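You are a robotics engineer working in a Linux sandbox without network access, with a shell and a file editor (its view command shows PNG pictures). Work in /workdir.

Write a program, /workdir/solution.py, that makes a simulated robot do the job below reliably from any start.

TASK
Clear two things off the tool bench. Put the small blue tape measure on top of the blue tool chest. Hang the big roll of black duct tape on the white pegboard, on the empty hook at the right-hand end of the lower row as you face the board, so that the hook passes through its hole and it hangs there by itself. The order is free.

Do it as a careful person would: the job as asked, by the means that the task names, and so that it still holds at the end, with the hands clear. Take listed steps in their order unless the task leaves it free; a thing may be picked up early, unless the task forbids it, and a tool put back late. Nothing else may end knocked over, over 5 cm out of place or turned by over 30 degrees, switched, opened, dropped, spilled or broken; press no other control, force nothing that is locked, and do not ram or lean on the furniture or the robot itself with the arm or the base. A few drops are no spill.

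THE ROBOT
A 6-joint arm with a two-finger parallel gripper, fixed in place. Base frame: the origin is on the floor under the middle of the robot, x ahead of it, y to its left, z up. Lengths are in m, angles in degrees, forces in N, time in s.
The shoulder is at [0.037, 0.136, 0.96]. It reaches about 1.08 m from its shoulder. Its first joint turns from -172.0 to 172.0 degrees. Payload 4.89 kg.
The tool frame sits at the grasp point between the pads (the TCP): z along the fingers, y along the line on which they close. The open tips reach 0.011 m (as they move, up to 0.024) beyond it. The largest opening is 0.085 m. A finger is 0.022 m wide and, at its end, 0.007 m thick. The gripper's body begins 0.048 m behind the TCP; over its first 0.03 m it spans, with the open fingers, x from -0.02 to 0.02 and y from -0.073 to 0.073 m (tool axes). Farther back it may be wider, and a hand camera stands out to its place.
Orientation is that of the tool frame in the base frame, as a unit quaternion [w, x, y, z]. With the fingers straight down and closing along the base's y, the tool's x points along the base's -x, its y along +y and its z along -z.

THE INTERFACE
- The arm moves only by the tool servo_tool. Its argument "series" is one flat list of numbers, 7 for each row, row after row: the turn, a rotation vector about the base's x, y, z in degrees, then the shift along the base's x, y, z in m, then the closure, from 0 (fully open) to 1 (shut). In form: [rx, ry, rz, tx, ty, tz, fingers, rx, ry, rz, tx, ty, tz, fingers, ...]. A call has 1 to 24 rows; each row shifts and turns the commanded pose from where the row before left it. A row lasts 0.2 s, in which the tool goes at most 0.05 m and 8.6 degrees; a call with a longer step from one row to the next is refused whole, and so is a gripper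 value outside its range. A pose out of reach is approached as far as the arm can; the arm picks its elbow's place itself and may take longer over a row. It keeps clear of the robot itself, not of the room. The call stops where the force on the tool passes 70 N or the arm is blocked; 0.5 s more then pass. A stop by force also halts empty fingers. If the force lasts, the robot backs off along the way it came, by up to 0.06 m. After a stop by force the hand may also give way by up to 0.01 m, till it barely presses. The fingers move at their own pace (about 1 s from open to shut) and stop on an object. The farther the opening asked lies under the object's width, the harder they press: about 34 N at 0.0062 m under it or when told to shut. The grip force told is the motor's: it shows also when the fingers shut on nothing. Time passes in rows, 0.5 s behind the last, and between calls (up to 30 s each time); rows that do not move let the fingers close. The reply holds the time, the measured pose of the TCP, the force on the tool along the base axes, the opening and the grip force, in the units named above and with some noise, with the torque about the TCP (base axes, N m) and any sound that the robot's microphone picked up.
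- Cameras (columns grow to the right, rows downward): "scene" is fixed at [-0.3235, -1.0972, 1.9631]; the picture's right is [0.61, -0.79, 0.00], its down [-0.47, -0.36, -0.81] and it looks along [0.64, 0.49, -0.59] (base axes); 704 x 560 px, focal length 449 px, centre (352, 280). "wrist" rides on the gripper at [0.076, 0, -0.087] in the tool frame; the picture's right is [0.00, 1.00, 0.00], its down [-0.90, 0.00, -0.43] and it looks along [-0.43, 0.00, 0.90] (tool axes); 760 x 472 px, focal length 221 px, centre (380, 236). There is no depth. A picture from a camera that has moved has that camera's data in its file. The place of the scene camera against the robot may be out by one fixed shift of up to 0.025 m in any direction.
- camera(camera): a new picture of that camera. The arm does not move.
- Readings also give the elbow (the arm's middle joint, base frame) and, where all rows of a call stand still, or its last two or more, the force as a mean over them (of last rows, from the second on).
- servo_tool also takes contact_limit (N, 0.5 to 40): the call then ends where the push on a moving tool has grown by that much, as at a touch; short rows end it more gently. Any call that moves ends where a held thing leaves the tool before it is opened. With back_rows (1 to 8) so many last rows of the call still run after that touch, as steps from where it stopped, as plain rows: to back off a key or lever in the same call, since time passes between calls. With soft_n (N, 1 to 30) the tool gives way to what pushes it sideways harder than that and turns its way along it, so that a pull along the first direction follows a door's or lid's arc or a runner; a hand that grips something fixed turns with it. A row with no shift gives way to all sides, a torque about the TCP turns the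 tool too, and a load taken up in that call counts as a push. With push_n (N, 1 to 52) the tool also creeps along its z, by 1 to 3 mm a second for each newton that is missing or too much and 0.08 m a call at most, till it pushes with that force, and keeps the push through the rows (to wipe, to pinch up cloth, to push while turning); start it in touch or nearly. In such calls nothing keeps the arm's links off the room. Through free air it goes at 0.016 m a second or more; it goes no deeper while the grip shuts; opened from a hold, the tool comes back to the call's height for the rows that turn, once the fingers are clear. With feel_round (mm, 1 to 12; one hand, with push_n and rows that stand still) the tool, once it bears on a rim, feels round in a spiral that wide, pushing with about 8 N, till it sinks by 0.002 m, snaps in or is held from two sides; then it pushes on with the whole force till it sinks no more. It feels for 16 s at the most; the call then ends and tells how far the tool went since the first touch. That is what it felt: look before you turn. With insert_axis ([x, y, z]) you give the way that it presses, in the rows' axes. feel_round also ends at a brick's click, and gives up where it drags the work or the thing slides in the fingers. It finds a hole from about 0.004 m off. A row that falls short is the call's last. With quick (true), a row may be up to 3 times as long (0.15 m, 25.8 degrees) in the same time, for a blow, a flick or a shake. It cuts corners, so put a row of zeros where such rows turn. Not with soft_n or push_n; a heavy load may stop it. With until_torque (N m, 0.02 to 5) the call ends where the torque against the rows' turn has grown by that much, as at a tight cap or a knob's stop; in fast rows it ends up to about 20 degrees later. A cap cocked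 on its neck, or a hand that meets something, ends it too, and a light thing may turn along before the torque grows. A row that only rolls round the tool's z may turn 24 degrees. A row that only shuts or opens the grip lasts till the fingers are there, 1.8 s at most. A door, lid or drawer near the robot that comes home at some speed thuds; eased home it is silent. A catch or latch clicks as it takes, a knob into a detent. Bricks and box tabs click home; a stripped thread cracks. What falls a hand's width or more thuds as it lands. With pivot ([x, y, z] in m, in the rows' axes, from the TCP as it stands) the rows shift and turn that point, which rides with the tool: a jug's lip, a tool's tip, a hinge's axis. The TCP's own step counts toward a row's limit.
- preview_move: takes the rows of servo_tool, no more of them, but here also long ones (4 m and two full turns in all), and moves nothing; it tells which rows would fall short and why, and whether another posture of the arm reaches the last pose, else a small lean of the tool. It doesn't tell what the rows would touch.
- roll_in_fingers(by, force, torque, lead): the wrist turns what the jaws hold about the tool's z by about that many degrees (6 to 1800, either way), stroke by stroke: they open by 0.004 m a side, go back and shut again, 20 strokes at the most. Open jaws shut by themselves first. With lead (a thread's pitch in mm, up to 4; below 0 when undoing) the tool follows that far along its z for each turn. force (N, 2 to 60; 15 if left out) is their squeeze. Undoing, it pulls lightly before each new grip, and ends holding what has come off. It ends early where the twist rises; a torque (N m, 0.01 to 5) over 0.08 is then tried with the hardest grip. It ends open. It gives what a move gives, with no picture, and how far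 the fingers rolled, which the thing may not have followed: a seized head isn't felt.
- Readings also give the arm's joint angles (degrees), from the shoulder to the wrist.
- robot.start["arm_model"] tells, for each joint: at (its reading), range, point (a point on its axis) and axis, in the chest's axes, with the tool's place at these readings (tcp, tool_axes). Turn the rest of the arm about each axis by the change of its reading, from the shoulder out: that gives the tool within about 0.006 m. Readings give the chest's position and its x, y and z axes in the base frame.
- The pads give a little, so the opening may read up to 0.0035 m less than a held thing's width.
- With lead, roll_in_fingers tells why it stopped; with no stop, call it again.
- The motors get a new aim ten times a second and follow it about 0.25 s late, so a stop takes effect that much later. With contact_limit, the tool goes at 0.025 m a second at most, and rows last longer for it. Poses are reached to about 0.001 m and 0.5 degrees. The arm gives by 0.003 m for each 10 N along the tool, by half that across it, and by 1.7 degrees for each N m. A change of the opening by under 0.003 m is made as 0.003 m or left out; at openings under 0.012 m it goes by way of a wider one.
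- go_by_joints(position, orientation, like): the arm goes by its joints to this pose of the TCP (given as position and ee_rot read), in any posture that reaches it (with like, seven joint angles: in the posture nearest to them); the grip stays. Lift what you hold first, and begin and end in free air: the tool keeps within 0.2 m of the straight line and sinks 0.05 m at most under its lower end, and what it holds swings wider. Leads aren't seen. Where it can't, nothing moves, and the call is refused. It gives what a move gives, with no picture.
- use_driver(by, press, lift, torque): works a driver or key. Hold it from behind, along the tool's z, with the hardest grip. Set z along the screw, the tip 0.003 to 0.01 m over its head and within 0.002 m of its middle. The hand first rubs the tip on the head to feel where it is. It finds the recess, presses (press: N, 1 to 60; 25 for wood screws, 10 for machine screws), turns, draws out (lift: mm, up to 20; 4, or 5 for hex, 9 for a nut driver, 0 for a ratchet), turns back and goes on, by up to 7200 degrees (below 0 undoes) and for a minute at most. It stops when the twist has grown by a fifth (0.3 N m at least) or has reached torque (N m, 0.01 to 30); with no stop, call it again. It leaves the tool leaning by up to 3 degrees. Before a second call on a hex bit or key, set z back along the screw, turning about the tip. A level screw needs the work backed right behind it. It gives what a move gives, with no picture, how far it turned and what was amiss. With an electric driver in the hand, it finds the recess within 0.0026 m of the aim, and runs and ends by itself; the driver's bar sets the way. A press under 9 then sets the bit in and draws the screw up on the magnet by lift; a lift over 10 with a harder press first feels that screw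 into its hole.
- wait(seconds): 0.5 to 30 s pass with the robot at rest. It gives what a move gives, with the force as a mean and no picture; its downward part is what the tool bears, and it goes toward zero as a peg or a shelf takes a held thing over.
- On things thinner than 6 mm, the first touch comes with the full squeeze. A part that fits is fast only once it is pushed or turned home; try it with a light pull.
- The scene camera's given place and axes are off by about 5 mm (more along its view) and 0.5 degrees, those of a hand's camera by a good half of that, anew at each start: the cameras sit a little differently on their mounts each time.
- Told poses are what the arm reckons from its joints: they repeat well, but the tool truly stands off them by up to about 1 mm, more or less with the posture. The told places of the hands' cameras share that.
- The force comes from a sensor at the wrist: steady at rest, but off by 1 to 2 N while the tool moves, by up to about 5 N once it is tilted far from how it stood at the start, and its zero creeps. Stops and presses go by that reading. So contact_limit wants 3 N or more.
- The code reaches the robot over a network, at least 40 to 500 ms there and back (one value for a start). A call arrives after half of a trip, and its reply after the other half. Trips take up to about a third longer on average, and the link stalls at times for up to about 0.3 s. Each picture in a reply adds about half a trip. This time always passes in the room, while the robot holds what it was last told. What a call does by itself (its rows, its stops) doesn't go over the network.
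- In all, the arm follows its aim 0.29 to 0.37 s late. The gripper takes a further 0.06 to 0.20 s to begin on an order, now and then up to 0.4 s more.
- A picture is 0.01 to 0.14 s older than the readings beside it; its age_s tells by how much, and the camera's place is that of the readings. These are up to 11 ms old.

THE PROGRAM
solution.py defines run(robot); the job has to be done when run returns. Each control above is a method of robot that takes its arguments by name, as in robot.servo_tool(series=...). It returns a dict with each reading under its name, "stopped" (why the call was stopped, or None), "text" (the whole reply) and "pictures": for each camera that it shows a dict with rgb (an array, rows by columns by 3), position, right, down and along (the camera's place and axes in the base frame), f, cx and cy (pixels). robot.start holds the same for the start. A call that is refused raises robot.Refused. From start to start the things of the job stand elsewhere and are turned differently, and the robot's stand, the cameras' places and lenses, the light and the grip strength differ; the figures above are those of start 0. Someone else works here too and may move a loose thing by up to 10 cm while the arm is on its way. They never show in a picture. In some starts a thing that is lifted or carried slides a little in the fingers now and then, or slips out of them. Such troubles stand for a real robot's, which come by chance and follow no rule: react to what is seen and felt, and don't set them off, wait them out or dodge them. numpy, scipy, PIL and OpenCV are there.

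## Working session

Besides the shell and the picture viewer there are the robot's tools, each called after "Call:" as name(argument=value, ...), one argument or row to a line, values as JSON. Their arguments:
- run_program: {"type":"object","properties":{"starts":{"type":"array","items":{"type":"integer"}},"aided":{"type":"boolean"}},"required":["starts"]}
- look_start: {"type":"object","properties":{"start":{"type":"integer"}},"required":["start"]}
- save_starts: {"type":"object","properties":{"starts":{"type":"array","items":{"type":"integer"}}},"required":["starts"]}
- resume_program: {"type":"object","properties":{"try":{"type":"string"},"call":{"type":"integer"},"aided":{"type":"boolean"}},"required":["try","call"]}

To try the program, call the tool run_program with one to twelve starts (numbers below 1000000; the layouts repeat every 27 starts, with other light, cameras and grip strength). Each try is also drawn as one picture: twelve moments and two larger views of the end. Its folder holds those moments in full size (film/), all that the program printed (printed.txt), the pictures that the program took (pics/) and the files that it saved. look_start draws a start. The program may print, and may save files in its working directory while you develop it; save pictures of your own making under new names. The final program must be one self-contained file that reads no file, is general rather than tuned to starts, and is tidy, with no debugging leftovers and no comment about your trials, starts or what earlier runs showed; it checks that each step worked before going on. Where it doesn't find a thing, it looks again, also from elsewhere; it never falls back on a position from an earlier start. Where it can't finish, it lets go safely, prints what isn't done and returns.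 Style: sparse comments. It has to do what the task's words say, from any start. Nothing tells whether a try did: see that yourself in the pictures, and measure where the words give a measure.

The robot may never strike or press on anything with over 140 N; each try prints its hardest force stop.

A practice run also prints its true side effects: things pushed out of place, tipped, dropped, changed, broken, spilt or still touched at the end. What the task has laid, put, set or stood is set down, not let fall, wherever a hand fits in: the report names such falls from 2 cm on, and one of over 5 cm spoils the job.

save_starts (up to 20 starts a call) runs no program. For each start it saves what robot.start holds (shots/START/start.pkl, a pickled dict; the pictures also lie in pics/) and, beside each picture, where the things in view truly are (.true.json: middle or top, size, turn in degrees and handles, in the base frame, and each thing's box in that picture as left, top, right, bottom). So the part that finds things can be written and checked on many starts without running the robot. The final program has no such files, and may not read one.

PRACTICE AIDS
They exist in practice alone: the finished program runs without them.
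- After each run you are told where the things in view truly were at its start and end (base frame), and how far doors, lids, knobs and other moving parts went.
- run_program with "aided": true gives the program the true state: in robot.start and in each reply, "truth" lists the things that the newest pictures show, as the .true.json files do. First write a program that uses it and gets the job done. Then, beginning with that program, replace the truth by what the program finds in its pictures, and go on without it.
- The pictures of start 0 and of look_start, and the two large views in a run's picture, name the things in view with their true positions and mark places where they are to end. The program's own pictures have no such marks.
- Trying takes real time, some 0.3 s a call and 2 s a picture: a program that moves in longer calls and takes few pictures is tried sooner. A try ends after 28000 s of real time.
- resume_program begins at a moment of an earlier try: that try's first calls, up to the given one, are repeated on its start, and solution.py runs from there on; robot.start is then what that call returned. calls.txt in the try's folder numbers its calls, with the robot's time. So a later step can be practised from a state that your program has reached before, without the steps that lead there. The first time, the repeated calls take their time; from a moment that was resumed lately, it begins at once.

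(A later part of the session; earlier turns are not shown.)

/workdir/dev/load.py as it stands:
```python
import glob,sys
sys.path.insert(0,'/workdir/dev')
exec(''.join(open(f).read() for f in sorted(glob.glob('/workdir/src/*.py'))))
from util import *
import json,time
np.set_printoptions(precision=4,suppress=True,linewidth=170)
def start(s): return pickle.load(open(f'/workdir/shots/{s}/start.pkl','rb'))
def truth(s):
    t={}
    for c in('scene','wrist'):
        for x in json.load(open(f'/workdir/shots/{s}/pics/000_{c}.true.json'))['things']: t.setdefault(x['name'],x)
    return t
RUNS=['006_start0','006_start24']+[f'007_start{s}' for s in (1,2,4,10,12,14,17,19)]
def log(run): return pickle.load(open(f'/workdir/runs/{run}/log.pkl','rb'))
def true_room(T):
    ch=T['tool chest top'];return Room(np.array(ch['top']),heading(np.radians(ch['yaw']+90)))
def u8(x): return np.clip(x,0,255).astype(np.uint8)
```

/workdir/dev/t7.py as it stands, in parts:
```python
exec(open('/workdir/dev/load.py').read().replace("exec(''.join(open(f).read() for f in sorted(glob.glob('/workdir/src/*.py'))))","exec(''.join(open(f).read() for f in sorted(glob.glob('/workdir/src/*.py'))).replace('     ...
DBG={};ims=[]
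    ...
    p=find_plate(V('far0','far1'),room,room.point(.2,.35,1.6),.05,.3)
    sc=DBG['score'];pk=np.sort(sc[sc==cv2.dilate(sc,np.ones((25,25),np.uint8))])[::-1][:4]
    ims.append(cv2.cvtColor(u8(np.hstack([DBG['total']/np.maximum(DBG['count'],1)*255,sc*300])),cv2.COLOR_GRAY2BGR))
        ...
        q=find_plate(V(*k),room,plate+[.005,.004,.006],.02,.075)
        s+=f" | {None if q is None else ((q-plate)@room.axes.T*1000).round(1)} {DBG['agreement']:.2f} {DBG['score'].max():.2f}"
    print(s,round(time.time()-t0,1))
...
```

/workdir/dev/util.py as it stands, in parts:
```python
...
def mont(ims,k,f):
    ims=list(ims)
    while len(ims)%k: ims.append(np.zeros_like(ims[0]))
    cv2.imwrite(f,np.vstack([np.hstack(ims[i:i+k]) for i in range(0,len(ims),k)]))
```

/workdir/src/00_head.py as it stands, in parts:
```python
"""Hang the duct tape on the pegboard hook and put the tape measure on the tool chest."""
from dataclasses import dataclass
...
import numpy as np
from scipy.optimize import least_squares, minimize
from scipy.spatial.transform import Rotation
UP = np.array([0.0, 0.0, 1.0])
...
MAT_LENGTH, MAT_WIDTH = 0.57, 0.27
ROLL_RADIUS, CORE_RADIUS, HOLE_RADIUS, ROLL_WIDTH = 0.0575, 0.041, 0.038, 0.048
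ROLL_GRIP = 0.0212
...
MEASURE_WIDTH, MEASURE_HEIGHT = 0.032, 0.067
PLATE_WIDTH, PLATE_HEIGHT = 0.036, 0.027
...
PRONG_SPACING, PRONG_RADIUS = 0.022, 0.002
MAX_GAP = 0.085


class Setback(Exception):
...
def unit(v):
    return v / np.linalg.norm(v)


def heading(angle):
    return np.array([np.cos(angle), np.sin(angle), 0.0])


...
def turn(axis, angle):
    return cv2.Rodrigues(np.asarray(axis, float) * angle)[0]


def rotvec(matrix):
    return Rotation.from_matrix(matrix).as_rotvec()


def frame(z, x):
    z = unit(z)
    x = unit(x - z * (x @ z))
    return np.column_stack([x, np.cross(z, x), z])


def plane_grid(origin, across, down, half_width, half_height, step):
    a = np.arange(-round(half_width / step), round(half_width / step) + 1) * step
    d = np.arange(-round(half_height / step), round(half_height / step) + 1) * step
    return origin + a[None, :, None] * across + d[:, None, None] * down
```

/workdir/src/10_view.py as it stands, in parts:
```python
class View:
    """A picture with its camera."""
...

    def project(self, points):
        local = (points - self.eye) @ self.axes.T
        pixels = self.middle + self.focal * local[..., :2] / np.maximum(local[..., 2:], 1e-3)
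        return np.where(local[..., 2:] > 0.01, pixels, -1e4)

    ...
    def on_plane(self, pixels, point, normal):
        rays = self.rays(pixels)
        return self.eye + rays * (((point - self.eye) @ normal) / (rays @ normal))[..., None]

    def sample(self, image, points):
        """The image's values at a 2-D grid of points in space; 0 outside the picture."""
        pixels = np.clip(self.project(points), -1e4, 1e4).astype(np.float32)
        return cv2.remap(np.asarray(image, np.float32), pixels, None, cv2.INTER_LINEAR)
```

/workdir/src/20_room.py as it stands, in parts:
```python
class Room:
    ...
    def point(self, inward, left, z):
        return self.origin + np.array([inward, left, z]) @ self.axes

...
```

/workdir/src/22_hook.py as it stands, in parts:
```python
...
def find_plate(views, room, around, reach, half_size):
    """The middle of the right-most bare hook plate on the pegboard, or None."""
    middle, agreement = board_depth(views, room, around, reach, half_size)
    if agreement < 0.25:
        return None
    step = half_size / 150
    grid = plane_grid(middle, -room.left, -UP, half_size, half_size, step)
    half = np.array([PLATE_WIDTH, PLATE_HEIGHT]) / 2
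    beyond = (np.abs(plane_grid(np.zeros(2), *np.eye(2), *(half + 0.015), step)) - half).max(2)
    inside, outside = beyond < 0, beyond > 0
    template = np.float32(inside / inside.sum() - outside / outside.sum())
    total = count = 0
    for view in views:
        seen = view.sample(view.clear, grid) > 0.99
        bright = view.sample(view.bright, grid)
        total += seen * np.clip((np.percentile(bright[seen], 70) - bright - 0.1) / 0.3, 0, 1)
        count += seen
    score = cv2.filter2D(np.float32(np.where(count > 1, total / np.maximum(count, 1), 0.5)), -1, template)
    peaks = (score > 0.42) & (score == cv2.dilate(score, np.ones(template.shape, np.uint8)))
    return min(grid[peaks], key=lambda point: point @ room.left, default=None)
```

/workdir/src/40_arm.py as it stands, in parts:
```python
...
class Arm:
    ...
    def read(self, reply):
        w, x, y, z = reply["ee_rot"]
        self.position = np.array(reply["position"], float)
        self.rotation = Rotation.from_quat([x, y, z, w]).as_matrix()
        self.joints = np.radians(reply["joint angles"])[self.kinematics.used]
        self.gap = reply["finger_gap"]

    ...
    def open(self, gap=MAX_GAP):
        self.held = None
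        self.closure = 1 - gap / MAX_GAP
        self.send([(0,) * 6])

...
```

View /workdir/viz/m.png

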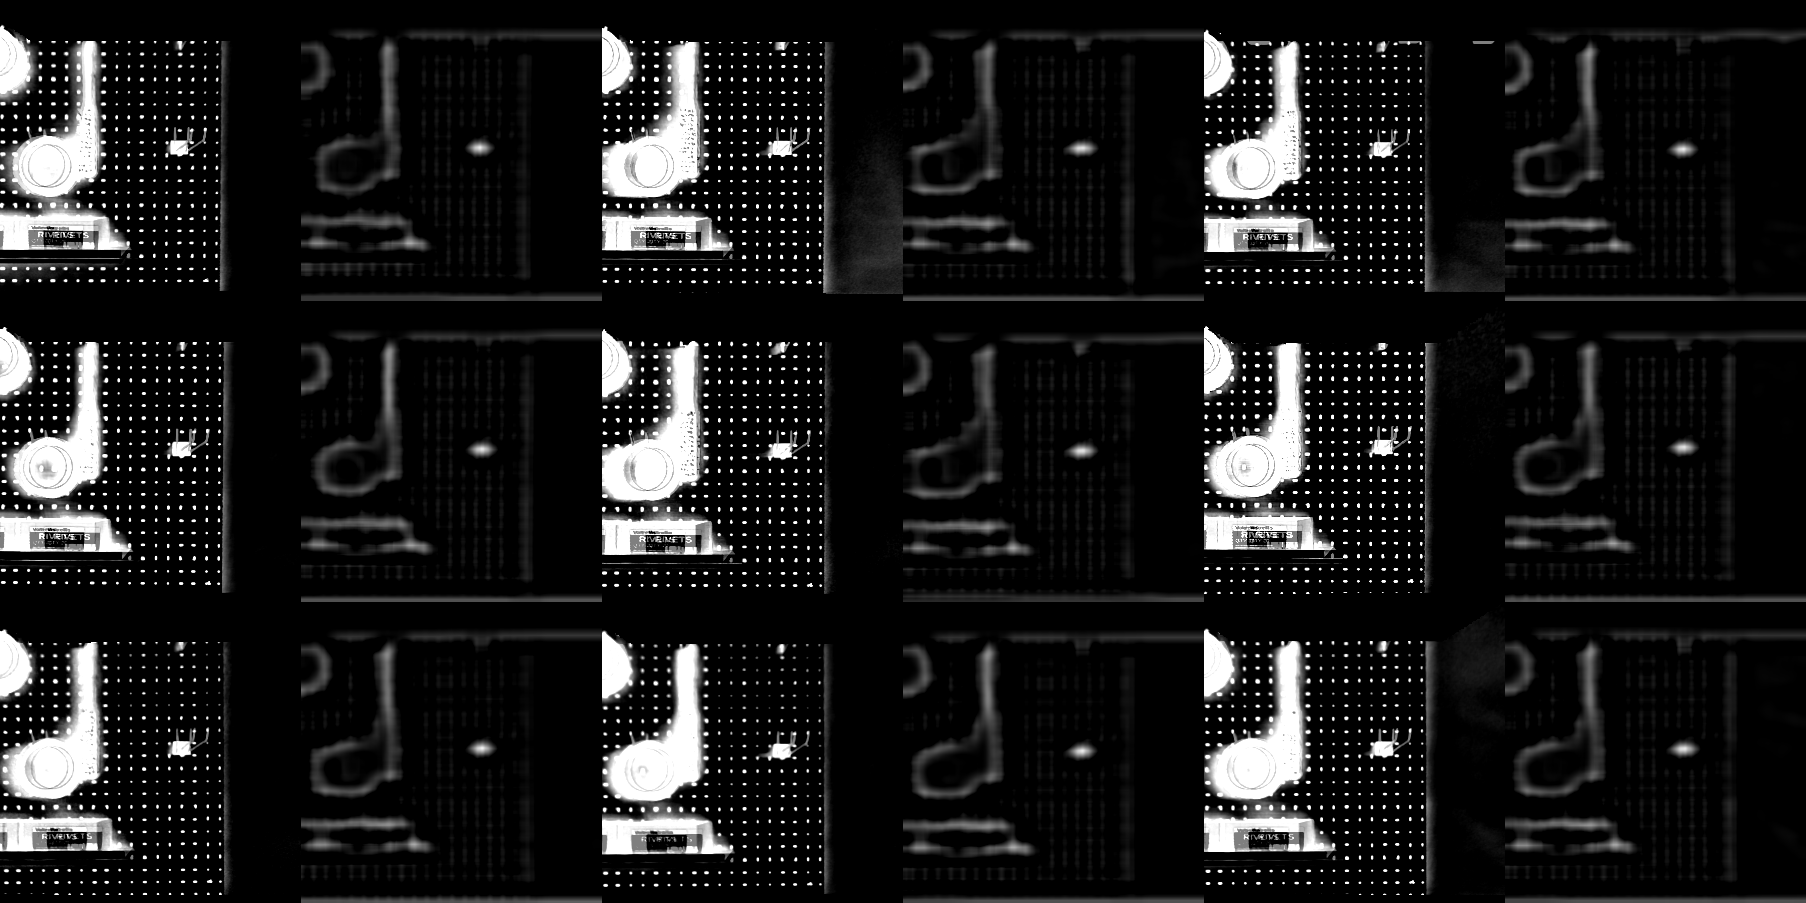

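```bash
cd /workdir; python3 - <<'E'
p='/workdir/src/22_hook.py';s=open(p).read()
a=s.index('    half = np.array([PLATE_WIDTH');b=s.index('    total = count = 0')
s=s[:a]+s[b:]
a=s.index('    score = cv2.filter2D');b=s.index('    return min(grid')
s=s[:a]+'''    dark = np.float32(np.where(count > 1, total / np.maximum(count, 1), 0.5))
    cols, rows = (2 * round(size / step / 2) + 1 for size in (PLATE_WIDTH, PLATE_HEIGHT))
    patch = cv2.blur(dark, (cols, rows))
    beside = [np.roll(patch, shift, (0, 1)) for shift in ((rows, 0), (-rows, 0), (0, cols), (0, -cols))]
    peaks = (patch - np.max(beside, axis=0) > 0.35) & (patch == cv2.dilate(patch, np.ones((rows, cols), np.uint8)))
'''+s[b:]
open(p,'w').write(s)
E
cat > src/23_roll.py <<'E'
def spokes(axis, count):
    angles = np.arange(count) * 2 * np.pi / count
    return np.c_[np.cos(angles), np.sin(angles)] @ frame(axis, np.eye(3)[np.abs(axis).argmin()])[:, :2].T


def spot_ring(view, grid, axis):
    """The point of a plane grid that looks most like the middle of the roll's face, or None."""
    red, _, blue = np.log(view.rgb + 8).transpose(2, 0, 1)
    score, directions = 0, spokes(axis, 24)
    for spoke in directions:
        core, tape = grid + spoke * (CORE_RADIUS - 0.002), grid + spoke * (CORE_RADIUS + 0.008)
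        brighter = view.sample(red, core) - view.sample(red, tape)
        warmer = view.sample(red - blue, core) - view.sample(red - blue, tape)
        in_sight = view.sample(np.ones_like(red), tape)
        score += in_sight * np.clip(np.minimum(brighter / 0.4, warmer / 0.12), -1, 1) / len(directions)
    return grid.reshape(-1, 3)[score.argmax()] if score.max() > 0.4 else None


def fit_ring(view, middle, axis, freedom):
    """Middle and axis of the roll's face from the edge between card core and tape, or None.

    `freedom` says how far (m) the face may lie off the given plane."""
    red, _, blue = np.log(cv2.GaussianBlur(view.rgb, (0, 0), 0.7) + 8).transpose(2, 0, 1)
    start, basis = middle, frame(axis, spokes(axis, 1)[0])

    def pose(x):
        return start + basis @ x[:3], unit(basis @ [x[3], x[4], 1])

    def misfit(x, edges):
        middle, axis = pose(x)
        off = np.linalg.norm(view.on_plane(edges, middle, axis) - middle, axis=1) - CORE_RADIUS
        return np.r_[off / 0.0004, x[2] / freedom, x[3:] * CORE_RADIUS / freedom]

    x = np.zeros(5)
    for width in (0.012, 0.008, 0.004, 0.003):
        middle, axis = pose(x)
        radii = CORE_RADIUS + np.arange(-width - 0.002, width + 0.002, 0.00025)
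        fan = middle + spokes(axis, 90)[:, None] * radii[:, None]
        drop, cooling = (p[:, :-12] - p[:, 12:] for p in (view.sample(red, fan), view.sample(red - blue, fan)))
        strength = cv2.blur(drop * (cooling > 0.05) * view.sample(np.ones_like(red), fan)[:, 12:], (7, 1))
        good = strength.max(1) > 0.3
        if good.sum() < 25:
            return None
        edges = view.project(fan[np.arange(len(fan)), strength.argmax(1) + 6][good])
        x = least_squares(misfit, x, loss="cauchy", f_scale=width / 0.003, x_scale=[1, 1, 1, 25, 25], args=(edges,)).x
    return pose(x) if (np.abs(misfit(x, edges)[:-3]) < 2.5).sum() >= 30 else None


E
cat > dev/t8.py <<'E'
exec(open('/workdir/dev/load.py').read().replace("sorted(glob.glob('/workdir/src/*.py'))))","sorted(glob.glob('/workdir/src/*.py'))).replace('    return grid.reshape(-1, 3)[score','    DBG[\"s\"]=score;return grid.reshape(-1, 3)[score').replace('    return pose(x) if (','    DBG.update(n=(np.abs(misfit(x, edges)[:-3]) < 2.5).sum(),edges=edges);return pose(x) if ('))"))
DBG={};ims=[]
for run in RUNS:
    L=log(run);print(run)
    for i,(name,pic,T,p,R,gap) in enumerate(L):
        room=true_room(T);n=room.inward;t=T['duct tape'];c=np.array(t['centre']);v=View(pic,True)
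        flat=t['tilt']<10 or t['tilt']>170
        axis=UP if flat else -n
        face=c+axis*.024
        if name=='over' and i in(0,) or name=='over' and not flat and L[i-1][0]=='hung':
            t0=time.time()
            q=spot_ring(v,plane_grid(room.point(-.27,.5,.868),room.left,n,.8,.26,.0025),UP)
            print('  over',flat,DBG['s'].max().round(2),q is not None and ((q-face)*1000).round(),round(time.time()-t0,1))
        if name in('roll','rollat','held','hung','heldin') and (name!='roll' or L[i+1][0]!='roll'):
            fr=.002 if name[:4]=='roll' else .02
            r=fit_ring(v,face+np.array([.003,-.003,.003]) if fr>.01 else face+[.004,.004,0],axis,fr)
            print('  ',name,DBG.get('n'),None if r is None else (((r[0]-face)@room.axes.T*1000).round(1),np.degrees((r[1]-axis)@room.axes.T).round(1)))
            if run in RUNS[:4] and name!='heldin':
                im=pic['rgb'][...,::-1].copy()
                for e in DBG['edges']: cv2.circle(im,(int(e[0]),int(e[1])),1,(0,0,255),-1)
                ims.append(im[60:,100:500])
mont(ims[:20],5,'/workdir/viz/m.png')
E
sed -i "s/sc=DBG\['score'\]/sc=DBG['patch']-np.max(DBG['beside'],0)/; s/{DBG\['score'\].max():.2f}/{(DBG['patch']-np.max(DBG['beside'],0)).max():.2f}/" dev/t7.py; python3 dev/t7.py; python3 dev/t8.py
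```

```text
006_start0 [-2.4  2.7 -1. ] agree 0.67 [0.7  0.33 0.25 0.17] | [ 0.  -0.1  0. ] 0.74 0.72 | [ 0.   0.4 -0.5] 0.79 0.72 0.9
006_start24 [ 1.   0.7 -3. ] agree 0.66 [0.68 0.29 0.25 0.13] | [1.4 1.4 2.5] 0.75 0.68 | [2.  0.9 2.5] 0.76 0.68 0.9
007_start1 [-1.4  2.  -5. ] agree 0.63 [0.71 0.3  0.25 0.17] | [ 2.  -2.1  0. ] 0.74 0.69 | [ 2.  -0.1  0. ] 0.75 0.71 0.9
007_start4 [-0.9 -4.  -3. ] agree 0.71 [0.74 0.32 0.29 0.1 ] | [ 0.3 -1.   2. ] 0.71 0.74 | [-1.  -1.5  2. ] 0.70 0.73 0.9
007_start10 [-2.4  2.7 -5. ] agree 0.65 [0.72 0.25 0.24 0.13] | [-4.  -3.1  0. ] 0.73 0.68 | [-4.  -0.1 -0.5] 0.76 0.69 0.9
007_start12 [-0.9  0.   1. ] agree 0.79 [0.72 0.27 0.25 0.13] | [-0.3  4.   3. ] 0.75 0.69 | [-1.   4.   2.5] 0.73 0.68 0.9
007_start14 [ 2.6 -3.3  1. ] agree 0.62 [0.75 0.28 0.26 0.13] | [5.4 1.9 3. ] 0.72 0.72 | [4.  2.4 2.5] 0.77 0.73 1.0
007_start17 [-2.4  0.7 -5. ] agree 0.60 [0.72 0.34 0.26 0.12] | [-0.3 -0.7  2. ] 0.73 0.71 | [-1.  -0.2  2. ] 0.75 0.74 1.0
007_start19 [4.3 0.7 1. ] agree 0.66 [0.76 0.33 0.28 0.13] | [6.7 3.4 2.5] 0.73 0.70 | [6.  3.9 2.5] 0.74 0.71 0.9
006_start0
  over True 1.0 [-1.  1.  0.] 0.9
   roll 80 (array([-1.5,  0.1,  0.5]), array([-0.7,  0.2, -0. ]))
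   rollat 69 (array([-0.9, -0.4, -0.3]), array([-0.4, -0.1, -0. ]))
   held 63 (array([-1.3,  0.1, -0.4]), array([-0.3, -0.4, -0. ]))
   roll 79 (array([-1.2, -0. ,  0.4]), array([-0.9,  0.2, -0. ]))
   rollat 68 (array([-1.1, -0.4, -0.3]), array([-0.4, -0.1, -0. ]))
   held 63 (array([-1. , -0.4, -0.4]), array([-0.5, -0.4, -0. ]))
   roll 79 (array([-2.1,  0.2,  0.3]), array([-0.9,  0.1, -0. ]))
   rollat 68 (array([-1.8, -0.6, -0.4]), array([-0.4, -0.1, -0. ]))
   held 63 (array([-1.3, -0.6, -0. ]), array([-0.2, -0.5, -0. ]))
   roll 80 (array([-1.2, -0.1,  0.5]), array([-0.8,  0.1, -0. ]))
   rollat 67 (array([-1.3, -0.8, -0.3]), array([-0.3, -0.2, -0. ]))
   held 62 (array([-1.5, -0.9, -0.5]), array([-0.4, -0.5, -0. ]))
   roll 80 (array([-1.5,  0.3,  0.4]), array([-0.8,  0.2, -0. ]))
   rollat 69 (array([-1.2, -0.6, -0.1]), array([-0.5, -0.2, -0. ]))
   held 63 (array([-1. , -0.5,  0. ]), array([-0.4, -0.5, -0. ]))
006_start24
  over True 1.0 [-4.  0.  0.] 0.9
   roll 79 (array([-0.6,  0.5,  1.5]), array([-0.2,  0.5, -0. ]))
   rollat 71 (array([0.1, 0.6, 1. ]), array([-0.2,  0.3, -0. ]))
   held 63 (array([0.1, 1. , 1.2]), array([-0.2, -0.3, -0. ]))
   held 63 (array([ 0.1, -0.7,  1.3]), array([ 0. , -0.2,  0.3]))
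   heldin 64 (array([-1. , -0.7,  1. ]), array([ 0. , -0.3,  0.4]))
   hung 87 (array([-1.7, -1.5,  2.5]), array([ 0. , -0.1,  2.4]))
   hung 88 (array([-2.1, -1.3,  3.1]), array([ 0.1, -0.2,  2.5]))
  over False 0.54 [ 464.  850. -700.] 0.9
007_start1
  over True 1.0 [-6.  5.  0.] 0.8
   roll 80 (array([-4.7,  1.5, -2. ]), array([-0.1,  0.2, -0. ]))
   rollat 69 (array([-4.1,  1.6, -2.8]), array([-0.1,  0.3, -0. ]))
   held 63 (array([-3.9,  1.5, -3.1]), array([-0.2, -0.3, -0. ]))
   roll 79 (array([-4.5,  2. , -2.1]), array([-0.2,  0.3, -0. ]))
   rollat 68 (array([-4. ,  2.2, -2.8]), array([-0.1,  0.2, -0. ]))
   held 63 (array([-3.7,  1.2, -3. ]), array([ 0.5, -0.2, -0. ]))
   held 63 (array([ 2.2, -2.5, -1.9]), array([0. , 0.3, 0. ]))
   heldin 60 (array([ 1.5, -3.5, -1.6]), array([ 0. ,  0.3, -0.5]))
   hung 81 (array([-0.5, -4.2, -0.5]), array([ 0. , -0.2,  2.4]))
   hung 87 (array([-1.9, -4.6,  0.1]), array([ 0.1, -0.2,  3. ]))
  over False 0.55 [ 447.  859. -699.] 0.9
007_start2
  over True 1.0 [-2.  2.  0.] 0.9
007_start4
  over True 1.0 [-5. -5.  0.] 0.9
   roll 80 (array([-3.3, -1.6,  1.9]), array([-0.4,  0.6, -0. ]))
   rollat 68 (array([-2.7, -1.6,  1.1]), array([-0. ,  0.3, -0. ]))
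   held 63 (array([-2.5, -1.8,  0.6]), array([-0.1,  0.4, -0. ]))
   roll 80 (array([-2.7, -1.5,  1.9]), array([-0.4,  0.6, -0. ]))
   rollat 68 (array([-2.5, -1.7,  1.1]), array([-0.1,  0.3, -0. ]))
   roll 80 (array([-3.1, -2.2,  2.1]), array([-0.5,  0.5, -0. ]))
   rollat 68 (array([-2.7, -2.2,  1.3]), array([-0.1,  0.4, -0. ]))
   held 63 (array([-1.4, -1.9,  1.4]), array([ 0.2, -0.2, -0. ]))
   held 64 (array([-2.1, -1.8,  0.8]), array([0. , 0.2, 0.2]))
   heldin 60 (array([-2.8, -2. ,  1.1]), array([ 0. ,  0.4, -0.2]))
   hung 83 (array([-5.9, -3.4,  1.3]), array([ 0. , -0.3,  1.9]))
   hung 86 (array([-9. , -4. ,  2.5]), array([0.1, 0.7, 2.4]))
  over False 0.51 [-282.  924. -699.] 0.9
007_start10
  over True 1.0 [-6.  3.  0.] 0.9
   roll 79 (array([-3.6,  0.3,  6.8]), array([-0.1,  0.4, -0. ]))
   rollat 68 (array([-2.6,  0.2,  6.2]), array([-0. ,  0.4, -0. ]))
   held 63 (array([-2.8, -0.2,  6.1]), array([ 0.1,  0.2, -0. ]))
   held 65 (array([-5.5, -5.3, -0.6]), array([0. , 0.2, 0.3]))
   heldin 61 (array([-5.2, -5.1, -1.6]), array([0. , 0.3, 0.1]))
   hung 82 (array([-6. , -5.9,  0.6]), array([0.1, 0.1, 2.5]))
   hung 87 (array([-7.1, -6.4,  1.2]), array([0.1, 0.2, 2.7]))
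  over False 0.56 [ 462.  866. -699.] 0.8
007_start12
  over True 1.0 [ 0. -2.  0.] 0.9
   roll 79 (array([1.5, 1.6, 1.6]), array([-0.6,  0.8, -0. ]))
   rollat 69 (array([1.8, 1.9, 1. ]), array([-0.1,  0.5, -0. ]))
   held 63 (array([1.7, 1.2, 1.4]), array([-0.1, -0.3, -0. ]))
   held 65 (array([-1.2,  3.5, -0. ]), array([0. , 0.1, 0.4]))
   heldin 62 (array([-0.9,  3.9,  0.4]), array([0. , 0.2, 0.3]))
   hung 82 (array([-3.1,  2.1,  2.5]), array([ 0. , -0. ,  1.6]))
   hung 86 (array([-5.3,  1.2,  3.3]), array([0. , 0.3, 2.3]))
  over False 0.44 [-297.  929. -698.] 0.9
007_start14
  over True 1.0 [-3. -4.  0.] 0.8
   roll 79 (array([ 0.8, -2.7, -3.8]), array([-0.7,  0.4, -0. ]))
   rollat 69 (array([ 1.3, -3.1, -5. ]), array([-0.4,  0.3, -0. ]))
   held 62 (array([ 0.8, -2.7, -5.3]), array([-0.4,  0.1, -0. ]))
   held 64 (array([ 4.2, -0.4,  1.2]), array([ 0. , -0.1,  0. ]))
   heldin 60 (array([ 4.1, -0. ,  1.6]), array([ 0. , -0.2,  0.1]))
   hung 82 (array([ 0.4, -1.6,  1.8]), array([ 0. , -0.3,  2. ]))
   hung 87 (array([-2.3, -2.8,  2.7]), array([ 0.1, -0.1,  2.6]))
  over False 0.57 [ 444.  854. -700.] 0.9
007_start17
  over True 1.0 [-1. -8.  0.] 0.9
   roll 79 (array([-3.9, -2.2,  1.2]), array([-0.5,  0.4, -0. ]))
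   rollat 67 (array([-3.2, -2.7, -0.3]), array([-0.2,  0.1, -0. ]))
   held 64 (array([-3. , -2.2, -0.3]), array([-0.1,  0.1, -0. ]))
   held 63 (array([-1.3, -2.2,  2.1]), array([ 0. , -0.7,  0. ]))
   heldin 61 (array([-1.3, -2.7,  1.5]), array([ 0. , -0.8,  0.2]))
   hung 81 (array([-5.5, -4.6,  1.3]), array([ 0.1, -0.7,  2.5]))
   hung 87 (array([-8.8, -5.5,  2.4]), array([ 0.1, -0.3,  3.3]))
  over False 0.63 [-862.  450. -700.] 0.9
007_start19
  over True 1.0 [-4. -3.  0.] 0.9
   roll 79 (array([ 1.1, -0.6, -1.6]), array([-0.2,  0.4, -0. ]))
   rollat 69 (array([ 1.5, -0.7, -2.4]), array([-0.1,  0.4, -0. ]))
   held 64 (array([ 2.1, -0.8, -2.3]), array([-0.3,  0.1, -0. ]))
   roll 80 (array([ 0.9,  0.1, -1.3]), array([-0.3,  0.4, -0. ]))
   rollat 69 (array([ 1.5,  0.3, -2.4]), array([-0.1,  0.5, -0. ]))
   held 63 (array([ 1.4, -0.7, -2.7]), array([-0.1, -0. , -0. ]))
   held 64 (array([4.1, 1.3, 0. ]), array([ 0. , -0. , -0.4]))
   heldin 62 (array([4.4, 1.4, 0.4]), array([ 0. ,  0.1, -0.6]))
   hung 82 (array([1.1, 0.2, 1.4]), array([ 0. , -0.4,  2.3]))
   hung 87 (array([-0.8, -0.6,  2.8]), array([ 0. , -0.3,  2. ]))
  over False 0.56 [ 449.  859. -699.] 0.9
```

View /workdir/viz/m.png

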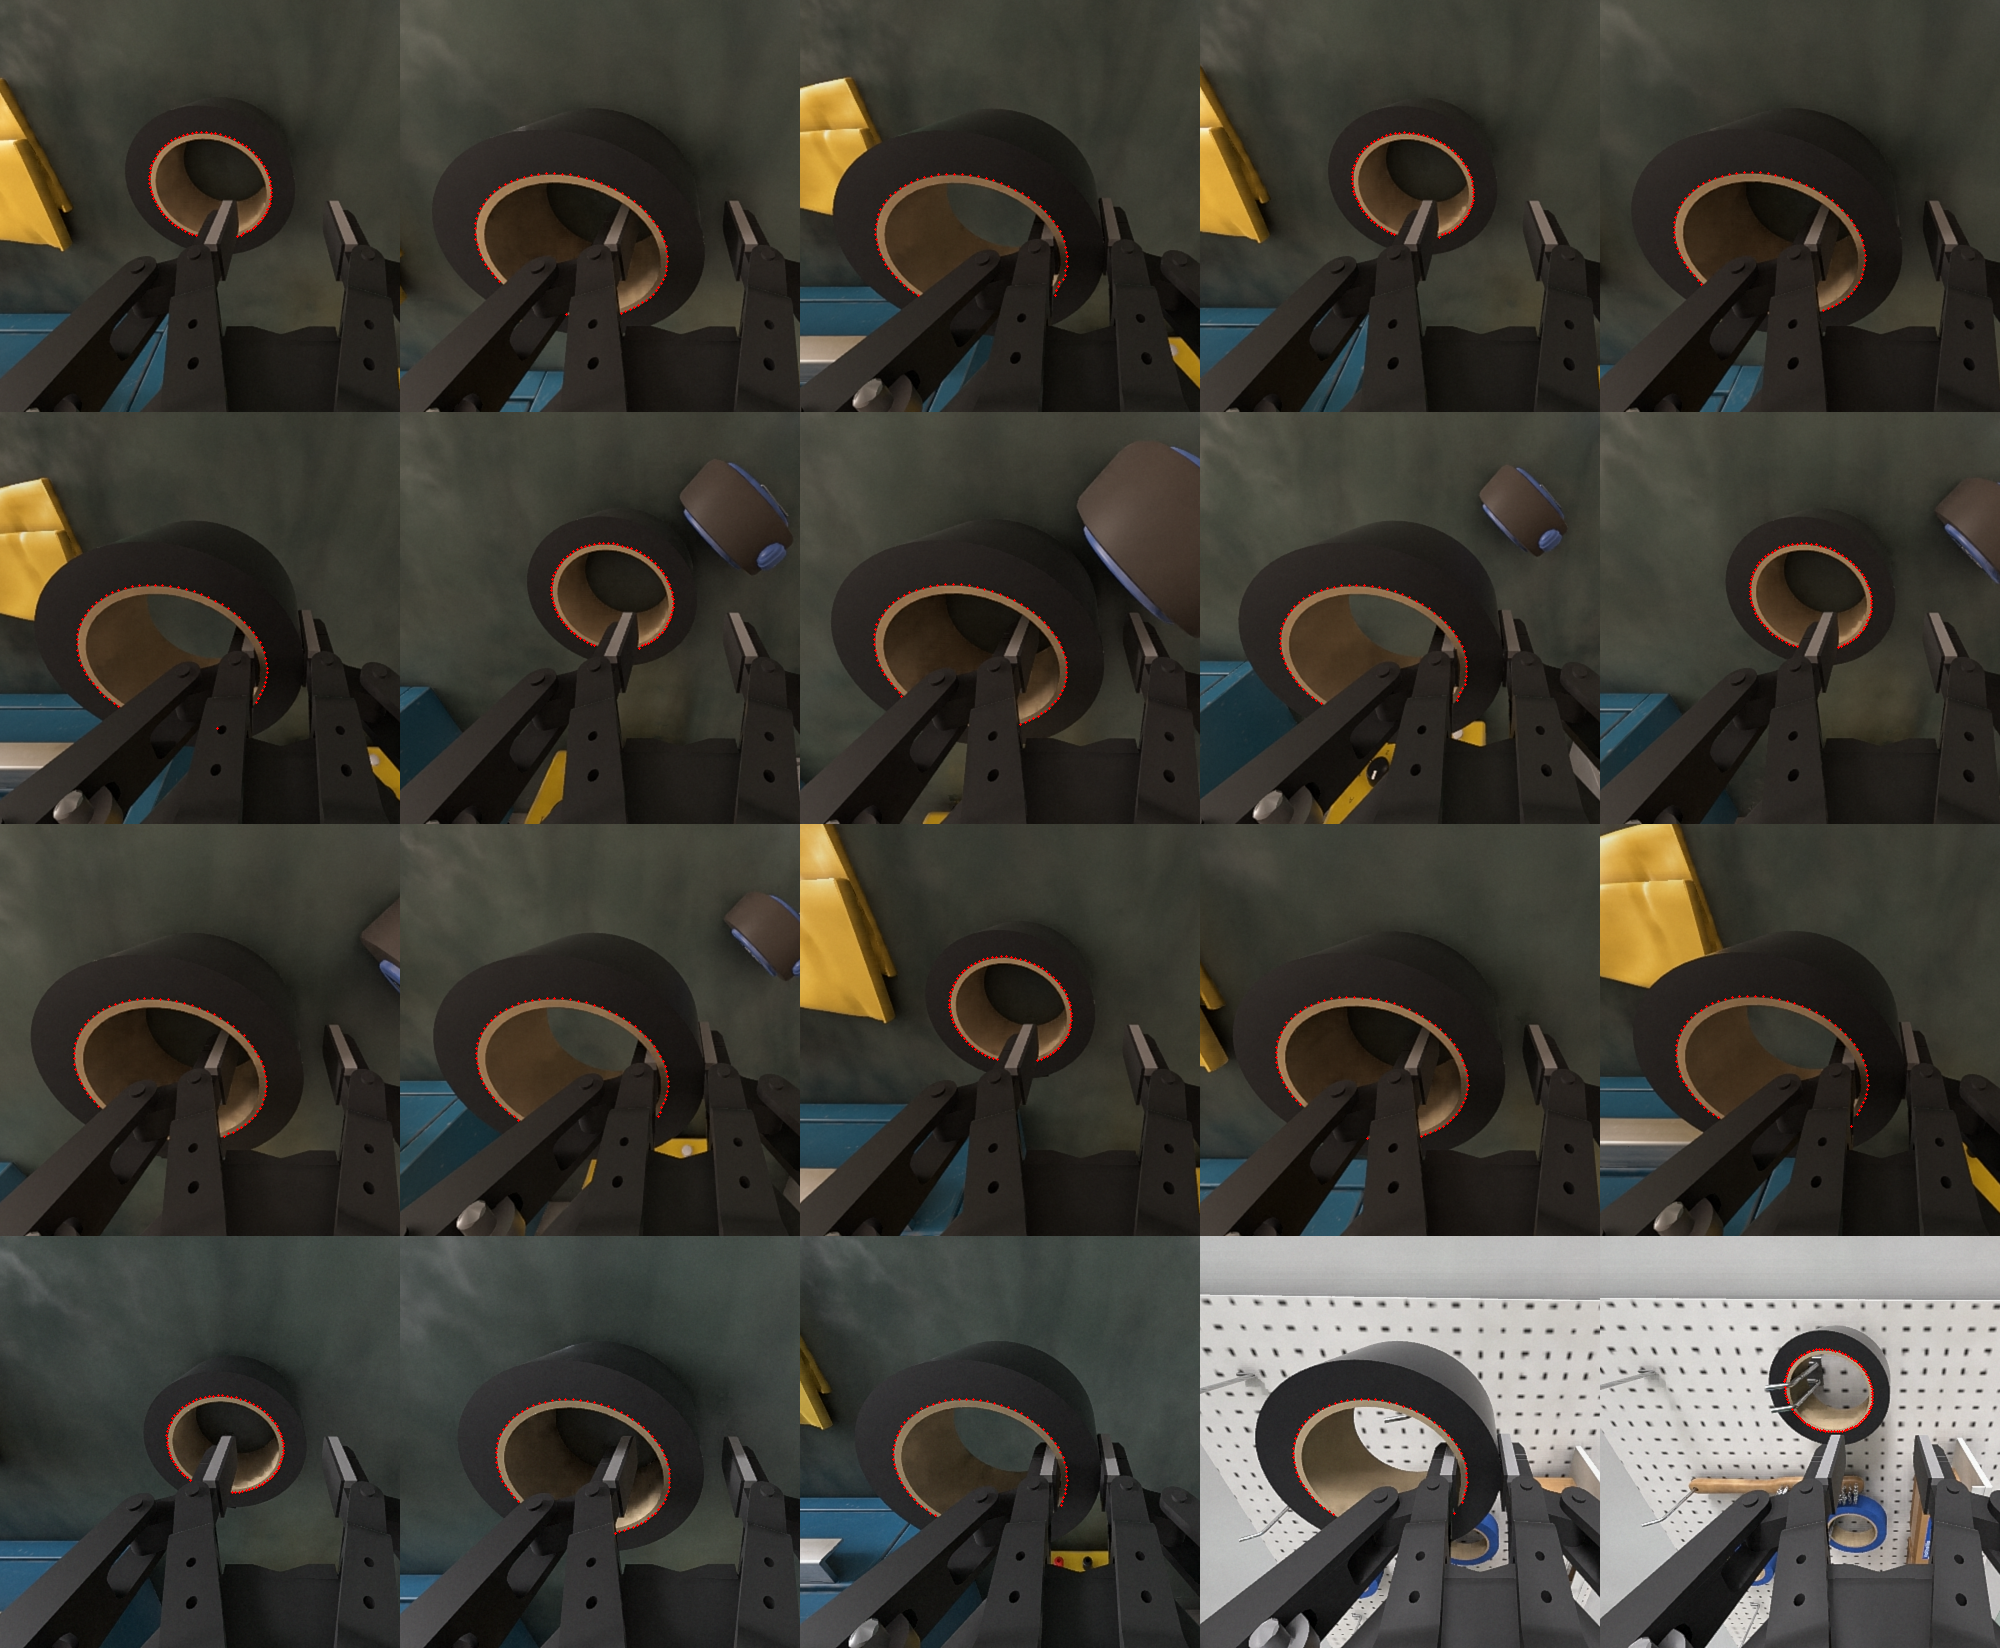

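```bash
cd /workdir; sed -i 's/= 0.0575, 0.041, 0.038, 0.048/= 0.0575, 0.0415, 0.038, 0.048/' src/00_head.py; sed -i 's/np.max(beside, axis=0) > 0.35/np.max(beside, axis=0) > 0.45/' src/22_hook.py
cat > src/24_measure.py <<'E'
def measure_model():
    """Points, normals (as long as their patch is large) and colours on a standing tape measure's surface."""
    radius, step, patches = MEASURE_HEIGHT / 2, 0.004, []
    button = np.array([0.018, 0, 0.031])
    rim = [(radius * n, n) for n in np.array([(np.cos(a), 0, np.sin(a)) for a in np.arange(0, np.pi, step / radius)])]
    for along, side in product(np.arange(-radius + step / 2, 0, step), (-1, 1)):
        rim += [([side * radius, 0, along], [side, 0, 0]), ([side * along, 0, -radius], [0, 0, -1])]
    for (point, normal), y in product(rim, np.arange(-3, 4) * step):
        point = np.add(point, [0, y, 0])
        raised = np.linalg.norm((point - button) * [1, 1.3, 1]) < 0.0105
        patches.append((*(point + raised * 0.003 * np.array(normal)), *normal, BLUE if raised else BROWN))
    for x, z, side in product(np.arange(-7.5, 8) * step, np.arange(-7.5, 8) * step, (-1, 1)):
        off = np.hypot(x, z)
        if off < radius or z < 0:
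            colour = BROWN if off > 0.027 else BLUE if off > 0.018 else ANY
            patches.append((x, side * (MEASURE_WIDTH / 2 + 0.003 * (colour != BROWN) - 0.002), z, 0, side, 0, colour))
    patches = np.array(patches)
    return patches[:, :3], patches[:, 3:6], patches[:, 6].astype(int)


class MeasureFinder:
    """Compares poses of the tape measure with a picture, by its colours against the bench's tint."""

    points, normals, colours = measure_model()

    def __init__(self, view, tint):
        self.view = view
        warm, blue = (view.tints() - tint).transpose(2, 0, 1)
        self.blue = np.clip((blue - 0.16) / 0.08, -1, 1) * 0.5 + 0.5
        brown = np.clip(np.minimum((warm - 0.085) / 0.04, (0.11 - np.abs(blue + 0.01)) / 0.04), -1, 1) * 0.5 + 0.5
        either = np.maximum(brown, self.blue)
        self.evidence = np.array([brown + either - 1, 2 * self.blue + either - 1, 0.5 * either])

    def compare(self, centres, rotations):
        """For each pose the support by the picture, the most it could be, and the share of its blue that shows."""
        points = centres[..., None, :] + self.points @ rotations.swapaxes(-1, -2)
        sight = self.view.eye - points
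        facing = np.maximum((self.normals @ rotations.swapaxes(-1, -2) * sight).sum(-1), 0)
        area = facing / np.linalg.norm(sight, axis=-1) ** 3
        cols, rows = np.moveaxis(self.view.project(points), -1, 0)
        found = map_coordinates(self.evidence, [np.broadcast_to(self.colours, rows.shape), rows, cols], order=1)
        blue = area * (self.colours == BLUE)
        return (area * found).sum(-1), area.sum(-1), (blue * (found > 0.5)).sum(-1) / blue.sum(-1)

    def refine(self, centre, rotation, shifts, axis):
        """(quality, centre, rotation) of the best pose reached by these shifts and a turn about the axis."""
        def pose(x):
            return centre + x[:2] @ shifts, turn(axis, 25 * x[2]) @ rotation

        x = minimize(lambda x: -self.compare(*pose(x))[0], np.zeros(3), method="Nelder-Mead",
                     options=dict(initial_simplex=0.004 * np.eye(4, 3), xatol=2e-4, fatol=np.inf)).x
        support, most, blue = self.compare(*pose(x))
        return min(support / most, 2 * blue), *pose(x)

    def near(self, point, floor):
        """The best fit, standing or lying on a surface at this height, within a few centimetres of the point."""
        fits = []
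        for roll, height in ((0, MEASURE_HEIGHT), (np.pi / 2, MEASURE_WIDTH), (-np.pi / 2, MEASURE_WIDTH)):
            middle = self.view.on_plane(self.view.project(point), UP * (floor + height / 2), UP)
            centres = plane_grid(middle, *np.eye(3)[:2], 0.04, 0.04, 0.008).reshape(-1, 1, 3)
            rotations = np.array([turn(UP, yaw) @ turn([1, 0, 0], roll) for yaw in np.arange(18) * np.pi / 9])
            support = self.compare(centres, rotations)[0]
            for k in np.argsort(support.max(0))[-2:]:
                fit = self.refine(centres[support[:, k].argmax(), 0], rotations[k], np.eye(3)[:2], UP)
                fits.append((self.compare(*fit[1:])[0], fit))
        return max(fits, key=lambda fit: fit[0])[1]

    def search(self, grid, floor):
        """The best fit at any small blue spot over a level grid, or None."""
        spots = np.uint8(self.view.sample(self.blue * self.view.clear, grid) > 0.5)
        _, _, stats, middles = cv2.connectedComponentsWithStats(cv2.dilate(spots, np.ones((5, 5), np.uint8)))
        cell = np.linalg.norm(grid[0, 1] - grid[0, 0])
        fits = [self.near(grid[round(row), round(col)], floor)
                for (col, row), (_, _, width, height, _) in zip(middles[1:], stats[1:]) if max(width, height) * cell < 0.13]
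        return max(fits, key=lambda fit: fit[0], default=None)


E
python3 - <<'E'
p='/workdir/src/00_head.py';s=open(p).read()
s=s.replace("from scipy.optimize","from scipy.ndimage import map_coordinates\nfrom scipy.optimize").replace("MAX_GAP = 0.085\n","MAX_GAP = 0.085\nBROWN, BLUE, ANY = range(3)\n");open(p,'w').write(s)
p='/workdir/src/10_view.py';s=open(p).read()
s=s.replace('''    def project(''','''    def tints(self):
        """Red and blue against green, as logarithms."""
        shades = np.log(cv2.GaussianBlur(self.rgb, (0, 0), 0.7) + 8)
        return shades[..., ::2] - shades[..., 1:2]

    def project(''');open(p,'w').write(s)
E
cat > dev/t9.py <<'E'
exec(open('/workdir/dev/load.py').read())
ims=[]
for run in RUNS:
    L=log(run);tint=None;print(run)
    for i,(name,pic,T,p,R,gap) in enumerate(L):
        room=true_room(T);n=room.inward;t=T['tape measure'];c=np.array(t['centre']);v=View(pic,True);e=heading(np.radians(t['yaw']))
        if tint is None: tint=np.median(v.sample(v.tints(),plane_grid(room.point(-.33,.6,.82),room.left,n,.3,.12,.005)).reshape(-1,2),0)
        t0=time.time()
        f=MeasureFinder(v,tint)
        if name=='over' and(i==0 or L[i-1][0]=='hung'): r=f.search(plane_grid(room.point(-.27,.5,.86),room.left,n,.8,.26,.003),.82)
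        elif name in('tm','tmat') and not(name=='tm' and L[i-1][0]=='over'): r=f.near(c+[.01,.005,0],.82)
        elif name=='tmleft': r=f.near(c+[.01,.005,0],1.17)
        elif name=='tmheld': r=f.refine(c,frame(UP,e),R[:,::2].T,R[:,1])
        else: continue
        if r is None: print(name,None);continue
        print(' ',name,round(r[0],2),((r[1]-c)@frame(UP,e)*1000).round(1),np.degrees(rotvec(frame(UP,e).T@r[2])).round(),round(time.time()-t0,1))
E
python3 dev/t9.py
```

```text
006_start0
  over 0.89 [-0.6  0.7  0.5] [ 0.  0. -1.] 1.4
  tm 0.93 [-0.1  0.8  0.5] [0. 0. 2.] 1.4
  tm 1.01 [-1.7 -0.2  0.5] [0. 0. 0.] 1.3
  tmat 0.99 [-2.3  0.5  0.5] [0. 0. 0.] 1.3
  tmheld 0.9 [-7.6  0.1  2.7] [ 0.  3. -0.] 0.0
  tmheld 0.6 [-77.5  -0.2  14.3] [-0. 31.  0.] 0.0
  tmleft 0.0 [-100.8    8.9    0.5] [  0.   0. -64.] 1.2
006_start24
  over 0.84 [ 2.8 -1.7  0.5] [0. 0. 2.] 1.4
  over 0.79 [ 2.5 -1.5  0.5] [0. 0. 4.] 4.4
  tm 0.99 [ 1.3 -0.9  0.5] [ 0.  0. -4.] 1.3
  tm 0.99 [-1.1 -0.   0.5] [ 0.  0. -1.] 1.3
  tmat 0.93 [-1.6  1.1  0.5] [0. 0. 1.] 1.3
  tmheld 0.93 [-2.4  0.   2.5] [ 0.  8. -0.] 0.0
  tmheld 0.94 [-7.1  0.   4.3] [-0.  7. -0.] 0.0
  tmleft 0.21 [-55.9  -2.4   0.5] [  0.   0. -32.] 1.3
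007_start1
  over 0.86 [0.8 7.6 0.5] [0. 0. 7.] 2.6
  over 0.88 [0.  7.6 0.5] [0. 0. 6.] 1.3
  tm 0.92 [3.6 5.4 0.5] [ 0.  0. -0.] 1.3
  tm 0.84 [13.1 -1.4  0.5] [0. 0. 3.] 1.3
  tmat 0.78 [10.8 -0.3  0.5] [ 0.  0. -0.] 1.2
  tm 0.93 [2.8 5.7 0.5] [0. 0. 2.] 1.3
  tm 0.87 [8.4 0.7 0.5] [0. 0. 3.] 1.4
  tmat 0.8 [10.7  0.5  0.5] [ 0.  0. -2.] 1.5
  tm 0.93 [3.4 5.5 0.5] [0. 0. 5.] 1.4
  tm 0.84 [10.9 -1.4  0.5] [0. 0. 2.] 1.3
  tmat 0.66 [19.7  0.3  0.5] [ 0.  0. -2.] 1.3
  tm 0.93 [3.6 4.8 0.5] [0. 0. 2.] 1.3
  tm 0.87 [ 8.8 -0.4  0.5] [0. 0. 3.] 1.4
  tmat 0.73 [15.8 -4.5  0.5] [0. 0. 8.] 1.5
  tmheld 0.81 [13.8 -0.   3.8] [ 0. 12.  0.] 0.0
  tmheld 0.41 [74.5  0.3 17.6] [  0. -15.  -0.] 0.0
  tmleft 0.46 [ 52.5 -11.9   0.5] [  0.   0. 147.] 1.6
007_start2
  over 0.87 [-0.8  1.8  0.5] [ 0.  0. -2.] 2.6
007_start4
  over 0.95 [-2.7 -2.3  0.5] [ 0.  0. -5.] 3.8
  over 0.95 [-2.8 -2.7  0.5] [ 0.  0. -5.] 2.6
  tm 0.98 [-2.4 -2.2  0.5] [0. 0. 3.] 1.3
  tm 1.01 [-1.9 -2.9  0.5] [ 0.  0. -1.] 1.3
  tmat 0.95 [-4.9 -3.3  0.5] [ 0.  0. -1.] 1.4
  tm 0.97 [-2.9 -1.7  0.5] [0. 0. 3.] 1.4
  tm 1.01 [-2.3 -2.2  0.5] [ 0.  0. -1.] 1.4
  tmat 1.0 [-1.8 -2.7  0.5] [ 0.  0. -1.] 1.3
  tmheld 0.94 [-4.1 -0.   3.8] [0. 7. 0.] 0.0
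  tmheld 0.99 [-3.4 -0.  -1.8] [-0.  1. -0.] 0.0
  tmleft 0.23 [-64.    5.4   0.5] [ 0.  0. 39.] 1.3
007_start10
  over 0.92 [1.1 6.1 0.5] [0. 0. 1.] 1.2
  over 0.93 [0.3 6.2 0.5] [0. 0. 2.] 2.6
  tm 0.9 [1.2 0.1 0.5] [0. 0. 2.] 1.3
  tm 1.0 [-4.9  1.1  0.5] [0. 0. 0.] 1.3
  tmat 0.95 [-7.3  0.6  0.5] [0. 0. 1.] 1.3
  tmheld 0.91 [-9.7  0.   8.8] [ 0.  9. -0.] 0.0
  tmheld 0.89 [-16.7  -0.    7.6] [-0.  4. -0.] 0.0
  tmleft 0.05 [-55.8   2.2   0.5] [  0.   0. -14.] 1.3
007_start12
  over 0.82 [-0.8 -2.2  0.5] [0. 0. 3.] 1.4
  over 0.82 [-0.7 -2.7  0.5] [0. 0. 3.] 1.3
  tm 1.0 [ 1.3 -0.   0.5] [0. 0. 3.] 1.3
  tm 1.01 [2.5 0.7 0.5] [0. 0. 0.] 1.3
  tmat 0.75 [ 2.2 -3.4  0.5] [  0.   0. -16.] 1.2
  tmheld 0.9 [-3.5  0.   4.1] [-0.  6. -0.] 0.0
  tmheld 0.96 [-4.8 -0.   1.5] [-0.  6.  0.] 0.0
  tmleft 0.5 [-36.    3.8   0.5] [  0.   0. -18.] 1.3
007_start14
  over 0.84 [8.1 2.7 0.5] [ 0.  0. -0.] 1.3
  over 0.85 [6.7 3.1 0.5] [ 0.  0. -0.] 1.4
  tm 0.93 [ 4.9 -0.4  0.5] [ 0.  0. -1.] 1.3
  tm 0.93 [ 1.6 -2.3  0.5] [0. 0. 1.] 1.3
  tmat 0.81 [-3.1 -1.8  0.5] [ 0.  0. -2.] 1.3
  tmheld 0.86 [ 3.9  0.  -1.2] [-0.  3. -0.] 0.0
  tmheld 0.42 [-66.7  -0.   21. ] [-0. 33. -0.] 0.0
  tmleft 0.0 [-50.5  -2.5   0.5] [ 0.  0. -5.] 1.2
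007_start17
  over 0.85 [-4.8 -4.8  0.5] [0. 0. 1.] 1.3
  over 0.86 [-4.6 -4.4  0.5] [ 0.  0. -1.] 2.5
  tm 1.02 [-2.6 -3.2  0.5] [ 0.  0. -2.] 1.2
  tm 1.0 [-3.6 -4.   0.5] [ 0.  0. -0.] 1.2
  tmat 0.98 [-3.4 -3.5  0.5] [ 0.  0. -2.] 1.2
  tmheld 0.96 [-0.6 -0.  -2.1] [-0.  1. -0.] 0.0
  tmheld 0.57 [-86.6   0.2  10.8] [ 0. 20.  0.] 0.0
  tmleft 0.6 [-31.8   1.1   0.5] [  0.   0. 149.] 1.2
007_start19
  over 0.85 [-3.7  1.4  0.5] [0. 0. 6.] 1.3
  over 0.85 [-2.8  0.9  0.5] [0. 0. 7.] 1.3
  tm 0.93 [0.2 0.6 0.5] [0. 0. 5.] 1.4
  tm 0.84 [ 6.4 -1.5  0.5] [0. 0. 2.] 1.3
  tmat 0.71 [13.7 -2.3  0.5] [0. 0. 4.] 1.3
  tmheld 0.94 [9.6 0.3 8.3] [-0.  9.  0.] 0.0
  tm 0.89 [-0.2  0.5  0.5] [ 0.  0. -2.] 1.3
  tm 0.86 [ 2.9 -0.2  0.5] [0. 0. 0.] 1.3
  tmat 0.77 [11.2 -1.2  0.5] [0. 0. 1.] 1.2
  tmheld 0.81 [8.7 0.  1.7] [-0.  6.  0.] 0.0
  tmheld 0.0 [69.6 -0.4 23.4] [-0. -9. -0.] 0.0
  tmleft 0.0 [ 93.  -18.    0.5] [  0.   0. 149.] 1.2<string>:293: RuntimeWarning: invalid value encountered in divide
<string>:293: RuntimeWarning: invalid value encountered in scalar divide
```

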